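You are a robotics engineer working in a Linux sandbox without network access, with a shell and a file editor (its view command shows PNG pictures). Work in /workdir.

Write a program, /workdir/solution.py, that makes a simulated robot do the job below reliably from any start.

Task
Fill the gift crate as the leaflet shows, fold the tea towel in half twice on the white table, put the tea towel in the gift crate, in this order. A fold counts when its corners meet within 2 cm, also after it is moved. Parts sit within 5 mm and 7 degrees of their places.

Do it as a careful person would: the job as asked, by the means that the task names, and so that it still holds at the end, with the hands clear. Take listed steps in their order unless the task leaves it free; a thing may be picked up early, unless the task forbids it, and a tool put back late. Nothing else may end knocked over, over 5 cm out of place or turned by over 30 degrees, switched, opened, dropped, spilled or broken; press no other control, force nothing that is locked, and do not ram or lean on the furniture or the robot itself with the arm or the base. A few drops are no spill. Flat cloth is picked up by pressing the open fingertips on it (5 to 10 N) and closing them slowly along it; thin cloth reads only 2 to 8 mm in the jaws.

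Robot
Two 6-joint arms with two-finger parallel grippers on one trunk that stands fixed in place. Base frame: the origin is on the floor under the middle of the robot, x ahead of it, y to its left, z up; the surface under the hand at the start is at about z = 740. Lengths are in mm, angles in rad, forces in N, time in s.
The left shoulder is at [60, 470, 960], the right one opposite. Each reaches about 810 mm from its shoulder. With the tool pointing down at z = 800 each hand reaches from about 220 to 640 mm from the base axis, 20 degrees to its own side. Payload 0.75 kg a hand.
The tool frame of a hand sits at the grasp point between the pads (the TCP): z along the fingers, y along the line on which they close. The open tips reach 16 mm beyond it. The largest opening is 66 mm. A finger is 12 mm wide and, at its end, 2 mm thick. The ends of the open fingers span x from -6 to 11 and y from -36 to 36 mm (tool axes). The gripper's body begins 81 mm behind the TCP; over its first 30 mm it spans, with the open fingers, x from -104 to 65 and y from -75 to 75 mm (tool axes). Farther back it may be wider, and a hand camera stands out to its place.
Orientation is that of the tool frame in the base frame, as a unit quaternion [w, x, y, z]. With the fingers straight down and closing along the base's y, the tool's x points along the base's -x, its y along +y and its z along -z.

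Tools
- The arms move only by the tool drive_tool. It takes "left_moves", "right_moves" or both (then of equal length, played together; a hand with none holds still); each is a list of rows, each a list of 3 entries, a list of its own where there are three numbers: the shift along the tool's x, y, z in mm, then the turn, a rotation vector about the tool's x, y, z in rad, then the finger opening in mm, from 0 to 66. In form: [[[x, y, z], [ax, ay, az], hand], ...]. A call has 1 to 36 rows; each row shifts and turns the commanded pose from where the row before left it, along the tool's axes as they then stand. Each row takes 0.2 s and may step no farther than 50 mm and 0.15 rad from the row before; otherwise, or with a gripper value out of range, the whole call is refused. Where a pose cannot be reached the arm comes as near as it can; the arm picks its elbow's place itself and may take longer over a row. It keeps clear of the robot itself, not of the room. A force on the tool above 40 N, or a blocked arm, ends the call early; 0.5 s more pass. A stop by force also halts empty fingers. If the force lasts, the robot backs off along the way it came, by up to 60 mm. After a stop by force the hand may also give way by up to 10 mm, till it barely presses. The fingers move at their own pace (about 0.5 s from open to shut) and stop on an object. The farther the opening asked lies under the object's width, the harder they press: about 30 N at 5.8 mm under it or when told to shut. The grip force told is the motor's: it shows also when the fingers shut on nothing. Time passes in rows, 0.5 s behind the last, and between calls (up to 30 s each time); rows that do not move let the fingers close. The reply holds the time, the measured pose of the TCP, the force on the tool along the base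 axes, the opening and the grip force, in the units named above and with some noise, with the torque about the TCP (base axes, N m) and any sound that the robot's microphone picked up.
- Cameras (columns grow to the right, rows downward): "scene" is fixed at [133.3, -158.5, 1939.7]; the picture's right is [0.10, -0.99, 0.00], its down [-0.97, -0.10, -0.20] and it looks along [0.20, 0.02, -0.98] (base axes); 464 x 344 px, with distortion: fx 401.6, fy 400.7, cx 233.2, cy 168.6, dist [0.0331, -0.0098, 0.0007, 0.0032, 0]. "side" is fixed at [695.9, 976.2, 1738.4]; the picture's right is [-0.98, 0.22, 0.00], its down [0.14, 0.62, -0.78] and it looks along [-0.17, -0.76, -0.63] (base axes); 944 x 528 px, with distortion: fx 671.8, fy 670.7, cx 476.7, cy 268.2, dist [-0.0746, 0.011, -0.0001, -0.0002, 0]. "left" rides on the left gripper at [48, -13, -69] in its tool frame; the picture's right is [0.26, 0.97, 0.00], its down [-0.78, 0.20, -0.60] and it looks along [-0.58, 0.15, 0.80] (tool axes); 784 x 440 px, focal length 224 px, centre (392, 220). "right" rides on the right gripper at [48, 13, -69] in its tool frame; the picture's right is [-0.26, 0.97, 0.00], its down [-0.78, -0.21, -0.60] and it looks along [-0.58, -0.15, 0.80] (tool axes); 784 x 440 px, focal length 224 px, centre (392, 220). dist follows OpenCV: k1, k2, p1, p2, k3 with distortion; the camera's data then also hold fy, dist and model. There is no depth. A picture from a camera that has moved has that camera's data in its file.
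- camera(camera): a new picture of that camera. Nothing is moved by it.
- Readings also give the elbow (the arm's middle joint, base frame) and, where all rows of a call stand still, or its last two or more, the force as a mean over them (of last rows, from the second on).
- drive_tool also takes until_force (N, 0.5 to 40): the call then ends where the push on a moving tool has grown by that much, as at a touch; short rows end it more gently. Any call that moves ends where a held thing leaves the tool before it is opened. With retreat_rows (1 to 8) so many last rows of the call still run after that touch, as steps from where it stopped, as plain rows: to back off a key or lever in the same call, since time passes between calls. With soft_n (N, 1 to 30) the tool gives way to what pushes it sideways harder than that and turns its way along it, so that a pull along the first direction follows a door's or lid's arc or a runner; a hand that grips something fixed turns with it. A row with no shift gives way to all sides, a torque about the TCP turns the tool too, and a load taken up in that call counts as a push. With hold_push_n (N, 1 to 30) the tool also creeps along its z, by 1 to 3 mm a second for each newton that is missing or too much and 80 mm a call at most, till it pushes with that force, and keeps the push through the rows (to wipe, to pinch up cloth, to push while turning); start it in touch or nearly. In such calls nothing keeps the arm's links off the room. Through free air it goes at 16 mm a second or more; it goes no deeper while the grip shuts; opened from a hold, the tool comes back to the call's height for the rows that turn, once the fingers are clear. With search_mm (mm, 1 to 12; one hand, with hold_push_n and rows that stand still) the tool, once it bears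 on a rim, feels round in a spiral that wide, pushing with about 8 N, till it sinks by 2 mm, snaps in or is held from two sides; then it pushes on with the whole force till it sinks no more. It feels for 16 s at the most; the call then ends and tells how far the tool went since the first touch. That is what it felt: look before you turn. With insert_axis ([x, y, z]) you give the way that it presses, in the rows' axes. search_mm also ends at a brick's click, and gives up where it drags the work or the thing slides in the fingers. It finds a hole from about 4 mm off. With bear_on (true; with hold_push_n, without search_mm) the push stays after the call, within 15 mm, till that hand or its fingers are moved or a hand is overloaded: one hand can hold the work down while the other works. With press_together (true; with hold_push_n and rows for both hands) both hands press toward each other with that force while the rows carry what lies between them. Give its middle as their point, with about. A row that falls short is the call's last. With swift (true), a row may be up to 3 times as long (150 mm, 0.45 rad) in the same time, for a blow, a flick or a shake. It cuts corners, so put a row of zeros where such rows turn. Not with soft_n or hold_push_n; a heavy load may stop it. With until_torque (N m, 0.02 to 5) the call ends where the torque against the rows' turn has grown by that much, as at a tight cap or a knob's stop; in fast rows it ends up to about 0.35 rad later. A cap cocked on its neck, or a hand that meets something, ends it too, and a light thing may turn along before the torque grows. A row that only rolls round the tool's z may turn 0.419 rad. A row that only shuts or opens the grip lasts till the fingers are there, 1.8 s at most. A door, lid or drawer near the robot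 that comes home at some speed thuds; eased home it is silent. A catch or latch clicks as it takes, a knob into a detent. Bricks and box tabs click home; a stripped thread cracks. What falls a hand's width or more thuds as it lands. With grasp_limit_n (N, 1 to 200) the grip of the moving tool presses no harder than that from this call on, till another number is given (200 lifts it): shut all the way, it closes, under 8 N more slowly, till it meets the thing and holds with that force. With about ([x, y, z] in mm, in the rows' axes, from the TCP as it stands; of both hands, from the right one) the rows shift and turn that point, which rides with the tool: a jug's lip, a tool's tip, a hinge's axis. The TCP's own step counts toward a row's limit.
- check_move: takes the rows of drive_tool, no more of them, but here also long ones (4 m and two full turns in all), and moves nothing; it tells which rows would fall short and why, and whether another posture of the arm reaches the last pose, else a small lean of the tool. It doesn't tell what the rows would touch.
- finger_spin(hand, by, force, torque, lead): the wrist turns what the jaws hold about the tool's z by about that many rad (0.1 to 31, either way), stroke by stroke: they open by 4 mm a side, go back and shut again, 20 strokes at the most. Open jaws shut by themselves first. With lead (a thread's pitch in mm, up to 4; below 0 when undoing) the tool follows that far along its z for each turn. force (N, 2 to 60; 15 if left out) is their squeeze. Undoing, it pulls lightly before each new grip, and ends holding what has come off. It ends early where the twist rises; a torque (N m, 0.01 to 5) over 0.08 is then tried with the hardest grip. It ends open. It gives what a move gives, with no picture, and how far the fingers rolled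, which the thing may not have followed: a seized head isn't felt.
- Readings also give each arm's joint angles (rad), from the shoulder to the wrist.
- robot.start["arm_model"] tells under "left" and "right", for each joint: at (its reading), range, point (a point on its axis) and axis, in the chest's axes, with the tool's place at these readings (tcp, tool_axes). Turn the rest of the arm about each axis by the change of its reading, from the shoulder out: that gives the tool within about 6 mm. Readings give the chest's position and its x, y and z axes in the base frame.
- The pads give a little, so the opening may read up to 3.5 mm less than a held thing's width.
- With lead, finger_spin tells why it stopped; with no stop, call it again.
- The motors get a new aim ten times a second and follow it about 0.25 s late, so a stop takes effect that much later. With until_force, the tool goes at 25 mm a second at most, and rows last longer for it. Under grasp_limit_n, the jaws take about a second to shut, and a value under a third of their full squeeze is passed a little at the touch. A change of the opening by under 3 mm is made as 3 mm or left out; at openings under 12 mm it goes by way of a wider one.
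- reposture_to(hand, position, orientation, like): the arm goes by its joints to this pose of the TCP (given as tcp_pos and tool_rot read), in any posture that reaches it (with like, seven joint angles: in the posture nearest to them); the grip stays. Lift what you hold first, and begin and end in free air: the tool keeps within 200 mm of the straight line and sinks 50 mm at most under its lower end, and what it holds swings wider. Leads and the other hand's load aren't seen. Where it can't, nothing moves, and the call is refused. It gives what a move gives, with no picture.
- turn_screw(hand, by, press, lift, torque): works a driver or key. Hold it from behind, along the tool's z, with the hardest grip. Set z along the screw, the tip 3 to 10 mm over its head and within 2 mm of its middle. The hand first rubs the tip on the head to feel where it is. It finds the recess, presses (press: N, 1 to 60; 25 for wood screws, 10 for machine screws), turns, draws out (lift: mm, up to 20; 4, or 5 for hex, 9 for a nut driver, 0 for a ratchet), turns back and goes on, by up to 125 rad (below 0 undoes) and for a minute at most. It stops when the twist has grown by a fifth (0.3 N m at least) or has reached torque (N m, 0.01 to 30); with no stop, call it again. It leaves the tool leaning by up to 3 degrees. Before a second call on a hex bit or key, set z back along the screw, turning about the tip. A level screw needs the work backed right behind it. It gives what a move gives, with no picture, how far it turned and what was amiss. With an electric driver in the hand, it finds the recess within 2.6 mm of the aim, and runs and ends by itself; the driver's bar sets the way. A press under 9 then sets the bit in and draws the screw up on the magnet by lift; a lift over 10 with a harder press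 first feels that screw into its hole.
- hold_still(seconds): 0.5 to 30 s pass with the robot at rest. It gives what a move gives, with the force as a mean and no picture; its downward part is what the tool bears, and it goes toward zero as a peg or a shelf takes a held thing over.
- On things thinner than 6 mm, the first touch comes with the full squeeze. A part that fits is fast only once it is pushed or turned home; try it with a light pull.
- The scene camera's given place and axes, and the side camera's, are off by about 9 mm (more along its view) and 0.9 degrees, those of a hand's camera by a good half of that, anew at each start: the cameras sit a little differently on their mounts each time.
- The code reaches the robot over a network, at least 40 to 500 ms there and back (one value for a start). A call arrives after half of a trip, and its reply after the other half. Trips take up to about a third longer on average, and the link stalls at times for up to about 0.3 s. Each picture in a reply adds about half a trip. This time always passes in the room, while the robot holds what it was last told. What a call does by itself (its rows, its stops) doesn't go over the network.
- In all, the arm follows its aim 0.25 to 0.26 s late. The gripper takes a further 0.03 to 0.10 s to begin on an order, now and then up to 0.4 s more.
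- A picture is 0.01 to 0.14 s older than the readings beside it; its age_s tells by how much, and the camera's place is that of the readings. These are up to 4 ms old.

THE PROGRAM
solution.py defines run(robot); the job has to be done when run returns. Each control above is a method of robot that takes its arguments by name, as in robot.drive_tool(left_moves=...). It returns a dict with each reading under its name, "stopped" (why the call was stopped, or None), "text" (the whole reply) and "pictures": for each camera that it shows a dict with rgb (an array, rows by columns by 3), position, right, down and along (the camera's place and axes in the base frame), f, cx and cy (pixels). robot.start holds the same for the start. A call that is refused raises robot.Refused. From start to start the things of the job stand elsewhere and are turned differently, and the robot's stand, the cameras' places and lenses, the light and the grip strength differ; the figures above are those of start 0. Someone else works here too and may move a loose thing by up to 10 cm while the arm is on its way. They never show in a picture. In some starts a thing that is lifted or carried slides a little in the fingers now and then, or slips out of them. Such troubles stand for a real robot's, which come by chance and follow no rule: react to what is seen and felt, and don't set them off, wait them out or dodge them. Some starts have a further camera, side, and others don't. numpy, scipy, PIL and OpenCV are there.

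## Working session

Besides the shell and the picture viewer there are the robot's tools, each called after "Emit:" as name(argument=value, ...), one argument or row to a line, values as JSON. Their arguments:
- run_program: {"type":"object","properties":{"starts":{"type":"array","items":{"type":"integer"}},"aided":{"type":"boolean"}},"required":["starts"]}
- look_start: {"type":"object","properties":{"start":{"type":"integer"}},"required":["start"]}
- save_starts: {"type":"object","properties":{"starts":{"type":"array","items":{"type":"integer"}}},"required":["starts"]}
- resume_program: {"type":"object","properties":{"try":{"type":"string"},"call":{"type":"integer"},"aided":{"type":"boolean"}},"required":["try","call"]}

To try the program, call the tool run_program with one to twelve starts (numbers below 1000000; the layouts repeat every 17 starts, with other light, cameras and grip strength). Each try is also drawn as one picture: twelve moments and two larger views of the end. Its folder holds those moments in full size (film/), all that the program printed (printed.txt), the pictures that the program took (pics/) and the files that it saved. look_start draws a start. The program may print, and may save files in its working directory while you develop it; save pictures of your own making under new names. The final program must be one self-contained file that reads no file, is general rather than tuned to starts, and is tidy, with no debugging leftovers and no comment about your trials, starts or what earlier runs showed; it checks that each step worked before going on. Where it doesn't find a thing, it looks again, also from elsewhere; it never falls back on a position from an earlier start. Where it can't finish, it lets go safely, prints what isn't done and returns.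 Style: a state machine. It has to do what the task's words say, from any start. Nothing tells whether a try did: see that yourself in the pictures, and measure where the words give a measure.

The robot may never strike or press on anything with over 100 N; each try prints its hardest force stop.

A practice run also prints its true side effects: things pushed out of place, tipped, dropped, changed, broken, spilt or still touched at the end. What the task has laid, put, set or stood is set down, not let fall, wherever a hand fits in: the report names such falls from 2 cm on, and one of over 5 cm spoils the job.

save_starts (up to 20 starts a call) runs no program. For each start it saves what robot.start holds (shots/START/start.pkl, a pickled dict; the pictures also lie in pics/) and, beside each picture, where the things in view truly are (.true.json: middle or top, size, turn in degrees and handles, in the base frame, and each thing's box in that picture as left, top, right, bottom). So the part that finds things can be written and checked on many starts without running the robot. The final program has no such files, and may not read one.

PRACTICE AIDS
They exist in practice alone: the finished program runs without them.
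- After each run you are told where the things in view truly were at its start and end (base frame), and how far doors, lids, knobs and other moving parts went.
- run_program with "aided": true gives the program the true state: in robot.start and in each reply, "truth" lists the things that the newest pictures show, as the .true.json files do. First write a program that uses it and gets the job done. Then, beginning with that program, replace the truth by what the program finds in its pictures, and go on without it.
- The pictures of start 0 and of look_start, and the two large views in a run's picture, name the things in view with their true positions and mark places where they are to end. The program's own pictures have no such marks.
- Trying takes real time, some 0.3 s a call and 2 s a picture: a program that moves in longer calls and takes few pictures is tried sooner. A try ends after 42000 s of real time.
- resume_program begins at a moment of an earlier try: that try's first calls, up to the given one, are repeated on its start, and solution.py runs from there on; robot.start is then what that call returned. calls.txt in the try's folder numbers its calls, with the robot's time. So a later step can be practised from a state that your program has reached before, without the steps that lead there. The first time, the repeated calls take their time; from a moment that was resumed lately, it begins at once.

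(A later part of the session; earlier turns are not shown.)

```bash
cd /workdir; sed -n 420,760p src/i_towel.py
```

```text
        self.stripes = None  # where the red stripes begin at the corner that the left hand has pinched
        self.clamped = None  # where the left hand's fingertips hold the two loose corners, seen from those
        self.place = None  # the pose of the folded towel's middle, with x pointing from its corners to the last fold
        self.leading = None  # the way from there to the edge that is held
        self.restarts, self.folded, self.uneven, self.stowed = 0, False, False, False

    def abreast(self, x, y, height, apart=None):
        return [self.site + (x, y + side * (apart or self.span) / 2, height) for side in (1, -1)]

    def farthest(self, x, y):
        """How far, up to x, both hands can go beyond the site."""
        x = min(x, 580 - self.site[0])
        while max(norm((point - arm.shoulder)[:2]) for arm, point in zip(self.bench.arms, self.abreast(x, y, 0))) > 700:
            x -= 10
        return x

    def demand(self, met, complaint):
        """Unless a demand on the fold is met, begin the folding anew while that may still be done. Tells whether it is met."""
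        if not met: dbg('REJECT', complaint, stack())  # DEV
        if not met and self.restarts < RESTARTS:
            self.restarts += 1
            raise Trouble(complaint)
        return met

    def patch(self, view):
        points = self.bench.towel_points(view)
        if len(points) < 300:
            raise Trouble("the towel is not to be seen")
        return points

    def corner_in(self, view, expected, reach=110.0, height=2.0):
        """The corner that a view shows near an expected one, and whether all around its tip is in sight."""
        points = self.bench.towel_points(view, near(pose(expected.tip), reach + 12), 1.0, TABLE + height)
        if len(points) < 300:
            return expected, False
        found = corner_of(points, -expected.inward)
        around = found.tip + [6 * toward(angle) for angle in range(6)]
        clear = view.shows(around).all() and abs(found.tip - expected.tip).max() < reach
        blur = 1.3 * norm(found.tip - view.eye) / view.focal[0]
        found = found._replace(tip=found.tip + blur * found.inward)
        dbg('  corner', view.arm and view.arm.side, clear, found.tip[:2].round(), round(heading(found.inward) / DEG), round(found.blunt), 'true', (min(own(), key=lambda c: norm(c - found.tip)) - found.tip).round())  # DEV
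        return found, clear

    def view_corner(self, arm, corner, reach=110.0):
        """Look closely for the corner that is expected to lie like this one. Gives the view and the corner."""
        seen = corner
        for distance in (200, 300, 220):
            view = self.bench.peek(arm, seen.tip, distance, lean=0.2)
            seen, clear = self.corner_in(view, Corner(seen.tip, corner.inward), reach)
            if clear:
                return view, seen
        raise Trouble("a corner is not to be seen")

    def find_corner(self, arm, corner, reach=110.0):
        return self.view_corner(arm, corner, reach)[1]

    def look_down(self, arm, corner):
        self.bench.go(arm, overhead(arm, corner.tip + 30 * corner.inward, 200), OPEN)
        return self.bench.look(arm)

    def choose_site(self):
        """Choose where to fold. Gives how far the crate has to go to the right for that."""
        bench = self.bench
        x, crate = bench.edges[0] + 40, apply(bench.crate, CRATE.points)[:, 1].max()
        others = np.vstack([apply(bench.fixtures[model], model.points) for model in (HOLDER, BLOCK)])[:, :2]

        def cost(y):
            room = np.linalg.norm(others - (x + 130, y), axis=1).min()
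            return abs(y) / 100 + 2 * ramp(room, 245, 195) ** 2 + 20 * ramp(room, 200, 100) + (crate > y - 215)
        y = min(range(-110, 90, 10), key=cost)
        self.site = vec(x, y, TABLE)
        dbg('site', self.site, np.linalg.norm(others - (x + 130, y), axis=1).min(), crate)  # DEV
        return crate - (y - 235) if crate > y - 215 else 0

    def lift_towel(self):
        """Take the heap by the part that sticks out most."""
        bench = self.bench
        bench.park()
        middle = self.patch(bench.look()).mean(0)
        arm = bench.nearest(middle)
        self.swaps, self.flips, self.hangs, self.refolds, self.pinches = 0, 0, 0, 0, {}
        for attempt in range(4):
            points = self.patch(bench.peek(arm, middle - 30 * EX, 330, lean=0.05))
            middle = points.mean(0)
            bench.heap = []
            in_crate = abs(apply(inv(bench.crate), middle)[:2]).max() < Crate.INNER
            if in_crate or self.folded:
                self.pinch_top(arm, points, in_crate, attempt)
            else:
                room = at_floor(bench.free_space(bench.things()), points)
                end = points[np.argmax(np.linalg.norm(points - middle, axis=1) + 3 * np.minimum(room, 25)
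                                       - 0.3 * np.linalg.norm(points - arm.shoulder, axis=1))]
                inward = unit(points[np.linalg.norm(points - end, axis=1) < 50].mean(0) - end)
                self.pinch({arm: Pinch(at_height(end, TABLE) + (26 + 8 * attempt) * inward, range(6), 40 + 8 * attempt)},
                           4 + 2 * attempt)
            if self.yaws:
                self.folded = False
                if in_crate:
                    self.draw([at_height(middle, TABLE + 360)], [vec(380, middle[1] + 60, TABLE + 560)], step=16)
                else:
                    self.draw([at_height(middle, TABLE + 220)], step=35)
                return State.TAKE_DIAGONAL
        raise Trouble("the fingers do not catch it")

    def pinch_top(self, arm, points, in_crate, attempt):
        """Try to pinch the folded towel's top layer alone, so that it falls open when it is lifted."""
        middle, crate = points.mean(0), self.bench.crate
        along = np.linalg.svd(points - middle, full_matrices=False)[2][0]
        point = at_height(middle + (50, -50, 0, 25)[attempt] * along, TABLE)
        if in_crate:
            self.bench.jostle()
            point = apply(crate, np.clip(apply(inv(crate), point), (-70, -70, Crate.FLOOR + 4), (70, 15, Crate.FLOOR + 4)))
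        with contextlib.suppress(Trouble):
            self.pinch({arm: Pinch(point, range(6), (40, 40, 44, 56)[attempt])}, 6 + attempt)
        if self.yaws and arm.width > TOP_LAYER and attempt < 2:
            self.release(arm)

    def take_diagonal(self):
        """Let the towel hang from one hand and take its lowest corner with the other, until they hold a diagonal."""
        bench = self.bench
        (holder,) = self.yaws
        taker, x, y = bench.other(holder), 360 - self.site[0], 50 - self.site[1]
        height, misses, self.swaps = DIAGONAL + 80, 0, self.swaps + 1
        for yaw in (1, 2.3, -0.3, 1.7, 0.4, 1, 2.3) * (self.swaps < 8):
            self.yaws[holder] = -holder.outward * yaw
            self.draw([self.site + (x, y, height)], step=35, rest=3)
            lowest, sure = self.find_lowest(holder, taker)
            if sure and self.catch(taker, lowest - 4 * misses * UP, 12 + 8 * misses):
                break
            dbg('  missed', lowest.round(), sure, *own())  # DEV
            misses = min(misses + sure, 2)
            height = np.clip(height + np.clip(TABLE + 170 - lowest[2], -150, 130), 330, DIAGONAL + 80)
        else:
            raise Trouble("the fingers do not catch it")
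        self.draw(self.abreast(x, y, 330, min(norm(tips(holder) - tips(taker)) - 25, DIAGONAL - 95)), step=35)
        self.span = self.stretch(DIAGONAL - 55) - 15
        if self.span > TOWEL_LENGTH - 30 and (taker is self.right or self.swaps > 1):
            return State.TAKE_EDGE
        return self.pass_to(taker, x, y, 280)

    def let_down(self, y, hanging):
        """Let the end of the towel down in front of the table."""
        gap_x = max(-110, 180 - self.site[0])
        for x, z, step, rest in ((0, 45, 32, 0), (gap_x, 40, 14, 4), (gap_x, -45, 20, 0)):
            left, right = self.abreast(x, y, hanging + z)
            left[0] = max(left[0], 180 + 90 * ramp(left[1], 300, 400))  # clear of its own shoulder
            self.draw([left, right], step=step, rest=rest)

    def lay(self, y, hanging):
        """Draw the towel over the table's edge, so that its end trails flat. Gives a view from above."""
        far = self.farthest(0.8 * hanging, y)
        height = hanging * (math.sqrt(0.02 + 1.35 * (1 - far / hanging)) - 0.14)
        self.let_down(y, hanging)
        self.draw(self.abreast(20, y, height), self.abreast(far, y, height), step=22)
        for _ in range(3):
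            view = self.bench.look()
            lack = self.site[0] - np.percentile(self.patch(view)[:, 0], 0.2)
            dbg('  laid', far, height, lack)  # DEV
            if lack < 20 or height > hanging - 70:
                break
            height += min(lack, 45)
            self.draw(self.abreast(far, y, height), step=15)
        return view

    def find_end(self, view):
        """Find the corners of the end that trails over the table. Tells whether they lie flat."""
        x = np.percentile(self.patch(view)[:, 0], 3)
        seen = [self.corner_in(view, corner) for corner in edge(vec(x, *self.site[1:]), TOWEL_WIDTH)]
        (left, left_clear), (right, right_clear) = seen
        if left_clear and not right_clear:
            right = Corner(left.tip + TOWEL_WIDTH * toward(heading(left.inward) - math.pi / 4), EX)
        elif right_clear and not left_clear:
            left = Corner(right.tip + TOWEL_WIDTH * toward(heading(right.inward) + math.pi / 4), EX)
        self.corners = squared(left, right)
        return lie_flat(self.corners)

    def take_edge(self):
        """Held along its diagonal, the towel trails its other two corners over the table. Pinch the right one."""
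        self.lay(self.span / 2 - 130, TOWEL_WIDTH * TOWEL_LENGTH / DIAGONAL)
        self.draw([vec(tips(self.left)[0], self.site[1] + 175, TABLE + 45), tips(self.right)])
        self.release(self.left)
        points, inward = self.patch(self.bench.peek(self.left, self.site + (50, 20, 0), 330, lean=0.2)), unit((1, 0.4, 0))
        points = points[np.linalg.norm((points - tips(self.right))[:, :2], axis=1) > 100]
        peak = Corner(points[(points @ inward).argmin()], inward)
        dbg('  peak', peak.tip.round(), *own())  # DEV
        for extra in (0, 6, 12):
            peak = self.find_corner(self.left, Corner(peak.tip, inward), 60)
            yaws = heading(peak.inward) + vec(-135, -45, 45, 135) * DEG
            self.pinch({self.left: Pinch(peak.tip + (33 + extra) * peak.inward, yaws, 34 + extra)})
            if self.left in self.yaws:
                break
        else:
            raise Trouble("the fingers do not catch it")
        self.yaws = {self.left: max(-1.6, self.yaws[self.left] - 0.8), self.right: 0.9}
        self.draw([at_height(tips(arm), TABLE + 200) for arm in self.bench.arms], self.abreast(100, 0, TOWEL_LENGTH - 10, 205))
        self.span = self.stretch(TOWEL_WIDTH - 30) - 10
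        return State.SPREAD if self.span > TOWEL_WIDTH - 85 else self.hang_again()

    def hang_again(self):
        """The towel is twisted or held by a long edge: let it hang from the left hand's corner alone."""
        self.hangs += 1
        if self.hangs > 3:
            raise Trouble("it does not lie flat")
        self.draw(self.abreast(80, 0, TOWEL_LENGTH - 20), step=35)
        self.swaps, self.flips, self.pinches = 0, 0, {}
        return self.pass_to(self.left, 80, 0, 330)

    def pass_to(self, keeper, x, y, height):
        """Raise the hand that keeps the towel, and let the other one go."""
        other, slope = self.bench.other(keeper), self.span / 2.2 * unit((0, 1, keeper.outward))
        self.draw([self.site + (x, y, height) + side * slope for side in (1, -1)], step=35)
        self.release(other)
        self.bench.withdraw(other, vec(0, 120 * other.outward, 40), 40)
        return State.TAKE_DIAGONAL

    def spread(self):
        """Lay the towel's lower end down. Unless all four corners are fit for the fold, take it by that end next."""
        if self.find_end(self.lay(0, TOWEL_LENGTH - 45)) and self.pinches:
            return State.FIRST_FOLD
        left, right = (corner.tip for corner in self.corners)
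        self.flips += 1
        if self.flips > 3 or abs(norm(left - right) - TOWEL_WIDTH + 30) > 70 or (left + right)[0] / 2 > self.site[0] + 120:
            return self.hang_again()
        far = self.farthest(240, 0)
        self.draw(self.abreast(far, 0, 70), self.abreast(far - 35, 0, 22))
        self.release(*self.bench.arms)
        return State.TAKE_END

    def take_corners(self, corners, pinches):
        """Pinch the two corners of an edge, with a wider bite where that fails, and note how they are held."""
        for extra in (0, 3, 6):
            todo = {}
            for arm, corner, pinch in zip(self.bench.arms, corners, pinches):
                if arm not in self.yaws:
                    self.pinches[arm] = widened(pinch, extra)
                    todo[arm] = at_corner(self.find_corner(arm, corner, 60) if extra else corner, self.pinches[arm])
            self.pinch(todo)
            for arm in todo.keys() & self.yaws.keys():
                self.pinches[arm] = self.pinches[arm]._replace(yaws=self.pinches[arm].yaws + (self.yaws[arm] - todo[arm].yaws))
            if len(self.yaws) == 2:
                self.span = norm(tips(self.left) - tips(self.right))
                return
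        raise Trouble("the fingers do not catch it")

    def meeting(self, corners, short=0.0):
        """The pinches that put the held corners on these, or `short` of them."""
        shift = short * unit(corners[0].inward + corners[1].inward)
        return {arm: at_corner(corner._replace(tip=corner.tip + shift), self.pinches[arm])
                for arm, corner in zip(self.bench.arms, corners)}

    def take_end(self):
        """Pinch the near corners, placed by their checks, and lift the towel by them."""
        views, corners = zip(*map(self.view_corner, self.bench.arms, self.corners))
        corners, options = squared(*corners), []
        for begins in itertools.product((6, 24), (12, 30)):
            doubts, found = zip(*(checked_corner(*each, 2, 7) for each in zip(views, corners, end_stripes(begins))))
            options.append((np.mean(doubts), vec(*begins), found, doubts))
        doubt, self.stripes, found, doubts = cheapest(options)
        dbg('  checks', self.stripes, vec(*doubts), sorted(round(o[0], 2) for o in options)[1], *[(a.tip - b.tip)[:2].round() for a, b in zip(found, corners)], 'true', *[(min(own(), key=lambda c: norm(c - f.tip)) - f.tip).round() for f in found])  # DEV
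        flat = lie_flat(corners) and max(doubts) < 0.3 + 0.1 * self.flips
        return self.lift_end(squared(*found) if flat else corners, flat)

    def lift_end(self, corners, flat):
        self.take_corners(corners, FLAT_PINCHES)
        self.folded = False
        if not flat:
            self.pinches = {}
        self.draw(self.abreast(90, 0, 250), self.abreast(80, 0, TOWEL_LENGTH), step=32)
        return State.SPREAD

    def follow_corners(self, patterns=(None, None)):
        """Look with both hands at the corners that lie under them. Gives how far the left one has moved."""
        before, found = self.corners, []
        for arm, corner, stripes in zip(self.bench.arms, before, patterns):
            view = self.bench.look(arm)
            close, clear = self.corner_in(view, corner, 22)
            doubt, checked = (1, None) if stripes is None else checked_corner(view, corner, stripes, 2, 16)
            if checked: dbg('  checks', arm.side, doubt, 'true', (min(own(), key=lambda c: norm(c - checked.tip)) - checked.tip).round())  # DEV
            found.append(checked if doubt < 0.3 else close if clear else corner)
        self.corners = squared(*found)
        return self.corners[0].tip - before[0].tip

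    def measure_fold(self, size):
        """See from above that the folded towel has its size, and where it lies."""
        self.bench.park()
        middle, sides, angle = cv2.minAreaRect(self.patch(self.bench.look())[:, :2].astype(np.float32))
        dbg('FOLDED', np.round(sorted(sides)), *own(), stack())  # DEV
        if abs(np.subtract(sorted(sides), size) - 5).max() > 28:
            raise Trouble("the fold is not even")
        yaw = heading(self.place[:3, 0])
        self.place = level((*middle, TABLE), yaw + wrap(angle * DEG - yaw, math.pi / 2))

    def over(self, short, height):
        """Where the hands are on their way to the corners that lie."""
        return [pinch.point + height * UP for pinch in self.meeting(self.corners, short).values()]

    def first_fold(self):
        behind = (tips(self.left) - self.over(0, 0)[0])[0]
        self.draw(self.over(min(behind, 165), 125), self.over(60, 55), step=18)
        self.hover(self.aim(self.meeting(self.corners, 18)), 32)
        self.follow_corners(end_stripes(self.stripes + (0, STRIPE)))
        # The cloth gathers between the hands, so they aim a little wide.
        across = unit(self.corners[0].tip - self.corners[1].tip)
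        pinches = self.meeting([corner._replace(tip=corner.tip + out * across) for corner, out in zip(self.corners, (7, -5))], 3)
        self.unpinch(pinches, dangling=True)
        self.folded = True
        dbg('F1 unpinched', stack())  # DEV
        self.pat({arm: [pinch.point + along * pinch.away for along in (5, 15, 25, 35)] for arm, pinch in pinches.items()})
        return State.CHECK_FIRST

    def check_first(self):
        """See that both corners lie flat on those below them. If not, lift them again."""
        bench, tops, even = self.bench, [], True
        for arm, corner, stripes in zip(bench.arms, self.corners, end_stripes(self.stripes)):
            bench.make_way(bench.other(arm), pose(corner.tip + 100 * UP), 450)
            view = self.look_down(arm, corner)
            doubt, top = checked_corner(view, corner, stripes, 6, 18)
            outline, _ = self.corner_in(view, corner, 40, 4)
            off = top.tip - corner.tip - 2 * arm.outward * EY
            dbg('CHECK1', arm.side, doubt, off[:2].round(), (outline.tip - corner.tip)[:2].round(), stack())  # DEV
            even &= max(doubt / 0.14, norm(off) / 10, norm(outline.tip - top.tip) / 9) < 1 + 0.1 * self.refolds
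            tops.append(top if doubt < 0.27 else corner._replace(tip=corner.tip + 12 * corner.inward))
        if even:
            self.place = self.placed(TOWEL_LENGTH / 2)
            self.measure_fold((TOWEL_LENGTH / 2, TOWEL_WIDTH))
            return State.TURN_TOWEL
        self.refolds, self.flips = self.refolds + 1, 0
        if self.refolds > 5:
            raise Trouble("the corners do not meet")
        return self.lift_end(squared(*tops), False)

    def placed(self, depth):
        """The pose of the towel's middle, with x pointing from its corners to the last fold."""
        left, right = self.corners
        ahead = unit(left.inward + right.inward)
        return level((left.tip + right.tip + depth * ahead) / 2, heading(ahead))

    def find_edge(self, middle, width, facing):
        return squared(*(self.find_corner(arm, corner, 70) for arm, corner in zip(self.bench.arms, edge(middle, width, facing))))

    def turn_towel(self):
```

```bash
cd /workdir; sed -n 760,1030p src/i_towel.py
```

```text
    def turn_towel(self):
        """Give the folded towel a quarter turn on the table, so that its loose corners lie on the left."""
        pivot, middle = self.site + 130 * EX, vec(max(self.site[0] - 5, 278) + TOWEL_WIDTH / 2, self.site[1] - 40, TABLE)
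        places = [self.place, level(pivot, -0.4), level(pivot, -1.1)]
        for _ in range(3):
            self.shove([*places, level(middle, -1.63)], [vec(-70, 90, 4), vec(70, -90, 4)])
            self.corners = self.find_edge(middle - TOWEL_WIDTH / 2 * EX, TOWEL_LENGTH / 2, 1)
            places = [self.placed(TOWEL_WIDTH) @ level((0, 0, 0), -math.pi / 2)]
            if min(corner.tip[0] for corner in self.corners) > 255 and abs(heading(places[0][:3, 1])) < 0.25:
                break
        self.peels = 0
        return State.PEEL_CORNERS

    def corner_frame(self, facing):
        """A level frame at the left corner, with x pointing along the towel and away from the robot."""
        left, right = self.corners
        return level(left.tip, heading(facing * (left.inward + right.inward)))

    def peel_corners(self):
        """Lift both layers of the near edge, bring the left hand before the gap, and see that the table is bare there."""
        bench, left, right, frame = self.bench, self.left, self.right, self.corner_frame(1)
        ahead, out = frame[:3, 0], frame[:3, 1]
        if self.peels > 3:
            raise Trouble("the fingers do not catch both layers")
        pinch = at_corner(self.corners[0], widened(PEEL_PINCH, 2 * self.peels))
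        self.peels += 1
        bench.move(bench.aside(left))
        note(self, frame, 'FLAT', cams=[None])  # DEV
        self.pinch({right: pinch}, lift=15 * ahead + 30 * UP)
        if self.yaws:
            self.play(Path(right).line(tips_at(pinch.point + 30 * ahead + 55 * UP, downward(self.yaws[right], 0.5)), 12))
            beside = self.wedged(frame, (44, 20, 6), OPEN, -0.5)
            bench.go(left, shifted(beside, 30 * UP + 40 * out), OPEN)
            self.play(Path(left).line(shifted(beside, 4 * UP), 16).by(-10 * out, 5))
            bench.settle(left, tries=1)
            covered = bench.on_towel(bench.look(left), apply(frame, floor_plan((4, -30), (22, -10), 2.0, 2))).mean()
            note(self, frame, 'LIFTED', covered, cams=[None])  # DEV
            if covered < 0.4:
                return State.CLAMP_CORNERS
            self.drop_edge(frame)
        return self.peel_again()

    def drop_edge(self, frame):
        """Let the right hand lay the edge that it has peeled up back in its place."""
        arm, ahead = self.right, frame[:3, 0]
        low = shifted(arm.goal, -25 * ahead + (TABLE + 31 - apply(arm.goal, NIP)[2]) * UP)
        self.play(Path(arm).line(shifted(low, 5 * ahead + 16 * UP), 8).line(low, 8))
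        self.yaws = {}
        path = Path(arm).open(18).wait(2).by(-20 * low[:3, 2] - 6 * frame[:3, 1], 7)
        self.play(path.open(44).by(-13 * ahead).wait(2).by(-70 * low[:3, 2], 25))  # the cloth may stay wedged in a narrow gap

    def withdraw_left(self):
        """Draw the left hand's fingers out sideways, from between the layers or from under them. The upper one opens."""
        arm = self.left
        out, opening = -unit(at_height(arm.goal[:3, 2], 0)), max(arm.opening, 14)
        self.yaws.pop(arm, None)
        path = Path(arm).open(opening).line(shifted(arm.goal, max(opening - arm.width, 4) / 2 * UP), rows=2)
        path.line(reachable(arm, path.end, 38 * out), 6)
        self.play(path.line(reachable(arm, path.end, 40 * out + 50 * UP), 20))

    def peel_again(self):
        if tips(self.left)[2] < TABLE + 80:
            self.withdraw_left()
            self.bench.move(self.bench.aside(self.left))
        self.corners = squared(*(self.find_corner(self.right, corner, 70) for corner in self.corners))
        return State.PEEL_CORNERS

    def measure_clamp(self, frame):
        """How far the right hand's camera shows the corners to stick out of the left hand's fingers, or None."""
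        view, grid = self.bench.peek(self.right, frame[:3, 3] + 20 * UP, 200, lean=0.5), floor_plan((-70, 0), (10, 70), 1.0, 0)
        jaws = self.left.pose @ pose(TIP, SIDEWAYS.T)
        points = grid[self.bench.on_towel(view, apply(jaws, grid))]
        if len(points) > 9: dbg('  clamp', len(points), -np.percentile(points[:, 0], 1), -np.percentile(points[:, 1], 99), 'true', *[tuple((-c).round()) for c in apply(inv(jaws), own() + (3, -2, 0)) if norm(c) < 100])  # DEV
        if len(points) < 60:
            return None
        corner = Corner(apply(frame, (-3, 6, 0)), frame[:3, :3] @ unit((1, -1, 0)))
        doubt, _ = checked_corner(view, corner, end_stripes(self.stripes)[1], 14, 12, (32, 10), (72, 74))
        dbg('FLAP', doubt)  # DEV
        self.demand(doubt < 0.35, "the upper corner is folded back")
        x, y = np.clip(np.percentile(abs(points[:, :2]), 99, axis=0), (18, 21), (42, 40))
        return vec(30 + 0.8 * (x - 28), -28 - 1.3 * (y - 26), 0)

    def clamp_corners(self):
        """Take the two loose corners by their faces, so that they cannot shift, and then pinch the fold."""
        left, right, frame = self.left, self.right, self.corner_frame(1)
        self.play(Path(left).line(self.wedged(frame, (44, CLAMP[1], 8), OPEN, -0.7), 10).by(4 * UP))
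        self.drop_edge(frame)
        note(self, frame, 'DROPPED', cams=[left])  # DEV
        # The upper finger comes down from behind, so that it lays an edge that still stands up forward.
        path = Path(left)
        for roll in (0, 0.6):
            path.line(self.wedged(frame, (44, CLAMP[1], 12), OPEN, roll), 14)
        for opening, x, roll in ((52, 44, 0.6), (40, 44, 0.6), (30, 42, 0.6), (22, 38, 0.48), (17, 34, 0.36), (14, 30, 0.24),
                                 (14, 27, 0.12), (14, CLAMP[0], 0), (0, CLAMP[0], 0)):
            path.open(opening).add(self.wedged(frame, (x, CLAMP[1], 12), opening, roll))
        self.play(path.wait(1))
        note(self, frame, 'CLAMPED', cams=[left])  # DEV
        if left.width > CLOTH:
            self.demand(TWO_LAYERS[0] < left.width < TWO_LAYERS[1], "the fingers do not hold two flat layers")
        self.clamped = self.measure_clamp(frame) if left.width > CLOTH else None
        if self.clamped is None:
            return self.peel_again()
        self.yaws[left] = 0.0
        self.take_corners([None, self.find_corner(right, self.corners[1], 60)], [None, SPINE_PINCH])
        self.span = (tips(left) - tips(right)) @ frame[:3, 1]
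        note(self, frame, 'SPINE', self.span, cams=[None])  # DEV
        return State.SECOND_FOLD

    def far_corners(self):
        view = self.bench.look()
        middle = vec(np.percentile(self.patch(view)[:, 0], 99), (tips(self.left) + tips(self.right))[1] / 2, TABLE)
        return squared(*(self.corner_in(view, corner, 50)[0] for corner in edge(middle, TOWEL_LENGTH / 2, -1)))

    def turn_over(self, facing, bite, *stops, step=12.0):
        """Carry the held edge through stops: how far short of the corners, how high, and how far the left hand has rolled."""
        left, right, frame = self.left, self.right, self.corner_frame(facing)
        paths, y = [Path(left), Path(right)], self.clamped[1] - (facing < 0) * 2
        for short, height, roll in stops:
            T = self.wedged(frame, ((self.clamped[0] + short) * facing, y, height), 0, roll)
            point = apply(frame, ((bite + short) * facing, y - self.span, height))
            offers = {left: [(left.strain(T), T)], right: self.hold_poses(right, point, self.yaws[right], paths[1].end, 0.3)}
            glide(paths, self.choose(offers, [path.end for path in paths], 4), step)
        self.play(*paths)
        return frame

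    def set_edge(self, bite):
        crosswise = self.entry()[1] < TOWEL_LENGTH / 2  # then the upper layers will creep back on the crate's rim
        frame = self.turn_over(-1, bite, (-4 * crosswise, 17, math.pi), step=7)
        self.bench.settle(*self.bench.arms, tries=1)
        note(self, frame, 'set', cams=[None])  # DEV
        return frame

    def second_fold(self):
        """Draw the towel nearer, which shows how much of it the right hand has taken in, and fold it away from the robot."""
        bench, right = self.bench, self.right
        frame = self.turn_over(1, SPINE_PINCH.point[0], (-15, 45, 0.25), (max(-42, 248 - self.corners[0].tip[0]), 112, 0.9))
        note(self, frame, 'RAISED', cams=[self.left])  # DEV
        self.corners = self.far_corners()
        dbg('F2 dist', [round(norm((c.tip - tips(a))[:2])) for a, c in zip(self.bench.arms, self.corners)])  # DEV
        bite = np.clip(252 - norm((self.corners[1].tip - tips(right))[:2]), 22, 55)
        frame = self.turn_over(-1, bite, (115, 108, 1.7), (52, 62, 2.5), (16, 28, 3.0))
        self.follow_corners()
        note(self, frame, 'HOVER', cams=[None])  # DEV
        frame = self.set_edge(bite)
        if norm(self.follow_corners()) > 4:  # the lower half may slide ahead as the upper one comes down
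            with contextlib.suppress(Trouble):
                frame = self.set_edge(bite)
                self.follow_corners()
        note(self, frame, 'SET', self.corners[0].tip - frame[:3, 3], cams=[None])  # DEV
        # The right hand pushes the roll in its fingers over, and pats it flat while the left one still holds the corners.
        ahead, (loose, spine) = frame[:3, 0], self.corners
        self.yaws.pop(right)
        self.play(Path(right).by(-4 * UP).open(30).by(10 * ahead, 7).by(18 * ahead + 14 * UP, 9).by(55 * UP, 20))
        self.pat({right: [spine.tip + along * ahead + 25 * spine.inward for along in range(-60, -10, 12)]})
        self.withdraw_left()
        note(self, frame, 'LEFT OFF', cams=[self.left])  # DEV
        self.place = self.placed(TOWEL_WIDTH / 2)
        return State.SMOOTH_CORNERS

    def smooth_corners(self):
        """Press down the ridge that the left hand's fingers have left in the layers."""
        bench, arm, frame = self.bench, self.left, self.corner_frame(-1)
        spots = apply(frame, [(x, -38, 3) for x in (-30, -18, -8)])
        bench.move(bench.aside(self.right))
        bench.go(arm, shifted(self.aim({arm: Pinch(spots[1], range(6), 0)})[arm], 55 * UP), 0)
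        self.pat({arm: spots})
        T = self.aim({arm: Pinch(apply(frame, (-23, -38, 4)), heading(frame[:3, 1]) + vec(0, math.pi), 30)})[arm]
        bench.go(arm, shifted(T, 55 * UP), 30)
        self.play(*(path.wait(1).by(50 * UP, 12) for path in self.pressing({arm: [(T, 30)] * 2}, 4.0)))
        dbg('IRON', *layers(frame), stack())  # DEV
        return State.CHECK_SECOND

    def check_stack(self, arm, height):
        """Whether the top one of the folded towel's four corners lies flat and leaves little of the others to be seen."""
        corner = Corner(apply(self.place, (-TOWEL_WIDTH / 4, -TOWEL_LENGTH / 4, 0)), self.place[:3, :3] @ unit((1, 1, 0)))
        view = self.look_down(arm, corner)
        outline = self.corner_in(view, corner, 45, height - 4)[0]._replace(inward=corner.inward)
        doubt, top = checked_corner(view, outline._replace(tip=outline.tip + 10 * corner.inward), self.stripes + STRIPE, height, 18)
        frame = level(top.tip, heading(top.inward) - math.pi / 4)
        points = apply(inv(frame), self.bench.towel_points(view, near(frame, 90), 1.0, TABLE + height - 4))
        beyond = max(-np.percentile(points[abs(points[:, i] - 38) < 22, 1 - i], 0.5) for i in (0, 1))
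        dbg('CHECK2', doubt, round(norm(top.tip - outline.tip)), round(beyond, 1), round(outline.blunt), 'true', *layers(frame), stack())  # DEV
        fault = max(doubt / 0.18, norm(top.tip - outline.tip) / 14, beyond / 7.5)
        return self.demand(fault < 1 + 0.05 * self.restarts, "the corners do not meet")

    def check_second(self):
        self.measure_fold((TOWEL_WIDTH / 2, TOWEL_LENGTH / 2))
        self.check_stack(self.left, 12)
        return State.TAKE_FOLDED

    def entry(self):
        """The way into the crate, and the towel's length along it if it is to fit."""
        crate = self.bench.crate
        turn = max(QUARTERS, key=lambda turn: -(crate @ turn)[1, 0])
        return (crate @ turn)[:3, 0], (TOWEL_LENGTH if abs(turn[0, 0]) > 0.5 else TOWEL_WIDTH) / 2

    def take_folded(self):
        """Take all four layers at the middle of the folded edge that is to go first."""
        bench, arm = self.bench, self.right
        bench.follow_crate()
        place, (way, length) = self.place, self.entry()
        self.leading, skew = (place[:3, 1], 0.3) if length > TOWEL_WIDTH / 2 else (place[:3, 0], 0)
        turn = wrap(heading(way) - heading(self.leading))
        if abs(turn) > 0.5:  # towed round such a bend, the layers would shift
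            self.place = level(place[:3, 3], heading(place[:3, 0]) + turn)
            self.shove([place, self.place], [vec(-42, -72, 8), vec(42, 72, 8)])
            return State.CHECK_SECOND
        brink = place[:3, 3] + length / 2 * self.leading
        points = bench.towel_points(bench.peek(arm, brink, 200, lean=0.2), near(pose(brink), 60), 1.0, TABLE + 5) - brink
        beyond = points[abs(points @ np.cross(UP, self.leading)) < 25] @ self.leading
        if len(beyond) < 300 or beyond.max() > 45:
            raise Trouble("it is not where it was")
        brink += np.percentile(beyond, 99) * self.leading
        dbg('  brink', brink.round(), np.percentile(beyond, 99))  # DEV
        away = rot(skew * UP) @ self.leading
        self.pinch({arm: Pinch(brink - FOURFOLD_BITE * self.leading, [heading(away) + math.pi / 2], 64, away, 3.0)})
        if not self.yaws:
            raise Trouble("the fingers do not catch it")
        return State.STOW

    def stow(self):
        """Tow the towel over the table and the crate's rim, so that its layers stay on each other."""
        bench, arm = self.bench, self.right
        way, length = self.entry()
        over_jars = way @ bench.crate[:3, 1] < -0.5
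        middle = apply(bench.crate, COMPARTMENT + 14 * over_jars * EX)
        height, bar = (Crate.RIM + 23 * over_jars + length / 6) * UP, 0.65 * (length - FOURFOLD_BITE)
        skew, lean = self.yaws[arm] - heading(self.leading), math.acos(-arm.goal[2, 2])

        # The towel follows the hand like a trailer, whose axle is to come in line before the crate.
        ends = [at_height(tips(arm), TABLE) - bar * self.leading, middle - 180 * way]
        axle = CubicHermiteSpline([0, 1], ends, norm(ends[1] - ends[0]) * np.array([self.leading, way]))
        for share in (0.15, 0.4, 0.7, 1):
            ahead = unit(axle(share, 1))
            self.yaws[arm] = heading(ahead) + skew
            self.draw([axle(share) + bar * ahead + min(1, 0.6 + share) * height], step=14, steady=lean)
            bench.look(arm); dbg('TOW', stack())  # DEV
        # Past the rim the hand dives, because layers that slide off the rim from a height fan out.
        end, low = middle + (length / 2 - FOURFOLD_BITE + 6) * way, (Crate.FLOOR + 26) * UP
        self.draw([end - 0.65 * length * way + height], [end - 0.32 * length * way + low], [end - 10 * way + low], step=12, steady=lean)
        bench.look(arm); dbg('IN', *apply(inv(bench.crate), own()).round(), stack())  # DEV
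        self.unpinch({arm: Pinch(end + (Crate.FLOOR + 4) * UP, [self.yaws[arm]], 40, way)})
        dbg('STOWED', *apply(inv(bench.crate), own()).round(), stack())  # DEV
        self.place = level(middle, heading(self.place[:3, 0]) + heading(way) - heading(self.leading))
        return State.CHECK_STOWED

    def check_stowed(self):
        """See that the towel lies in its compartment, with its corners still together."""
        bench = self.bench
        bench.park()
        points = apply(inv(bench.crate), bench.towel_points(bench.look(), z=TABLE + 20))
        dbg('stowed', len(points), np.percentile(points, (1, 99), axis=0)[:, :2].round().tolist())  # DEV
        if len(points) < 300 or np.mean(abs(points[:, :2]).max(1) > Crate.INNER + 10) > 0.03:
            raise Trouble("it does not lie within the crate")
        self.uneven = not self.check_stack(self.right, 18)
        self.stowed = True
        return State.NEXT_PART

    def rescue_towel(self):
        """Put down what the hands still hold, and begin anew."""
        if tips(self.left)[2] < TABLE + 130 and self.left.goal[2, 2] > -0.8:
            self.withdraw_left()
        self.yaws = {arm: yaw for arm, yaw in self.yaws.items() if arm.width > CLOTH}
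        for arm in self.bench.arms:
            if arm not in self.yaws:
                self.release(arm)
                self.bench.move(self.bench.aside(arm))
        if self.yaws:
            apart = 140 if len(self.yaws) > 1 else 1
            self.draw(*(self.abreast(x, -30, z, apart)[:len(self.yaws)] for x, z in ((170, 400), (150, 250), (40, 45))))
            self.release(*self.yaws)
```

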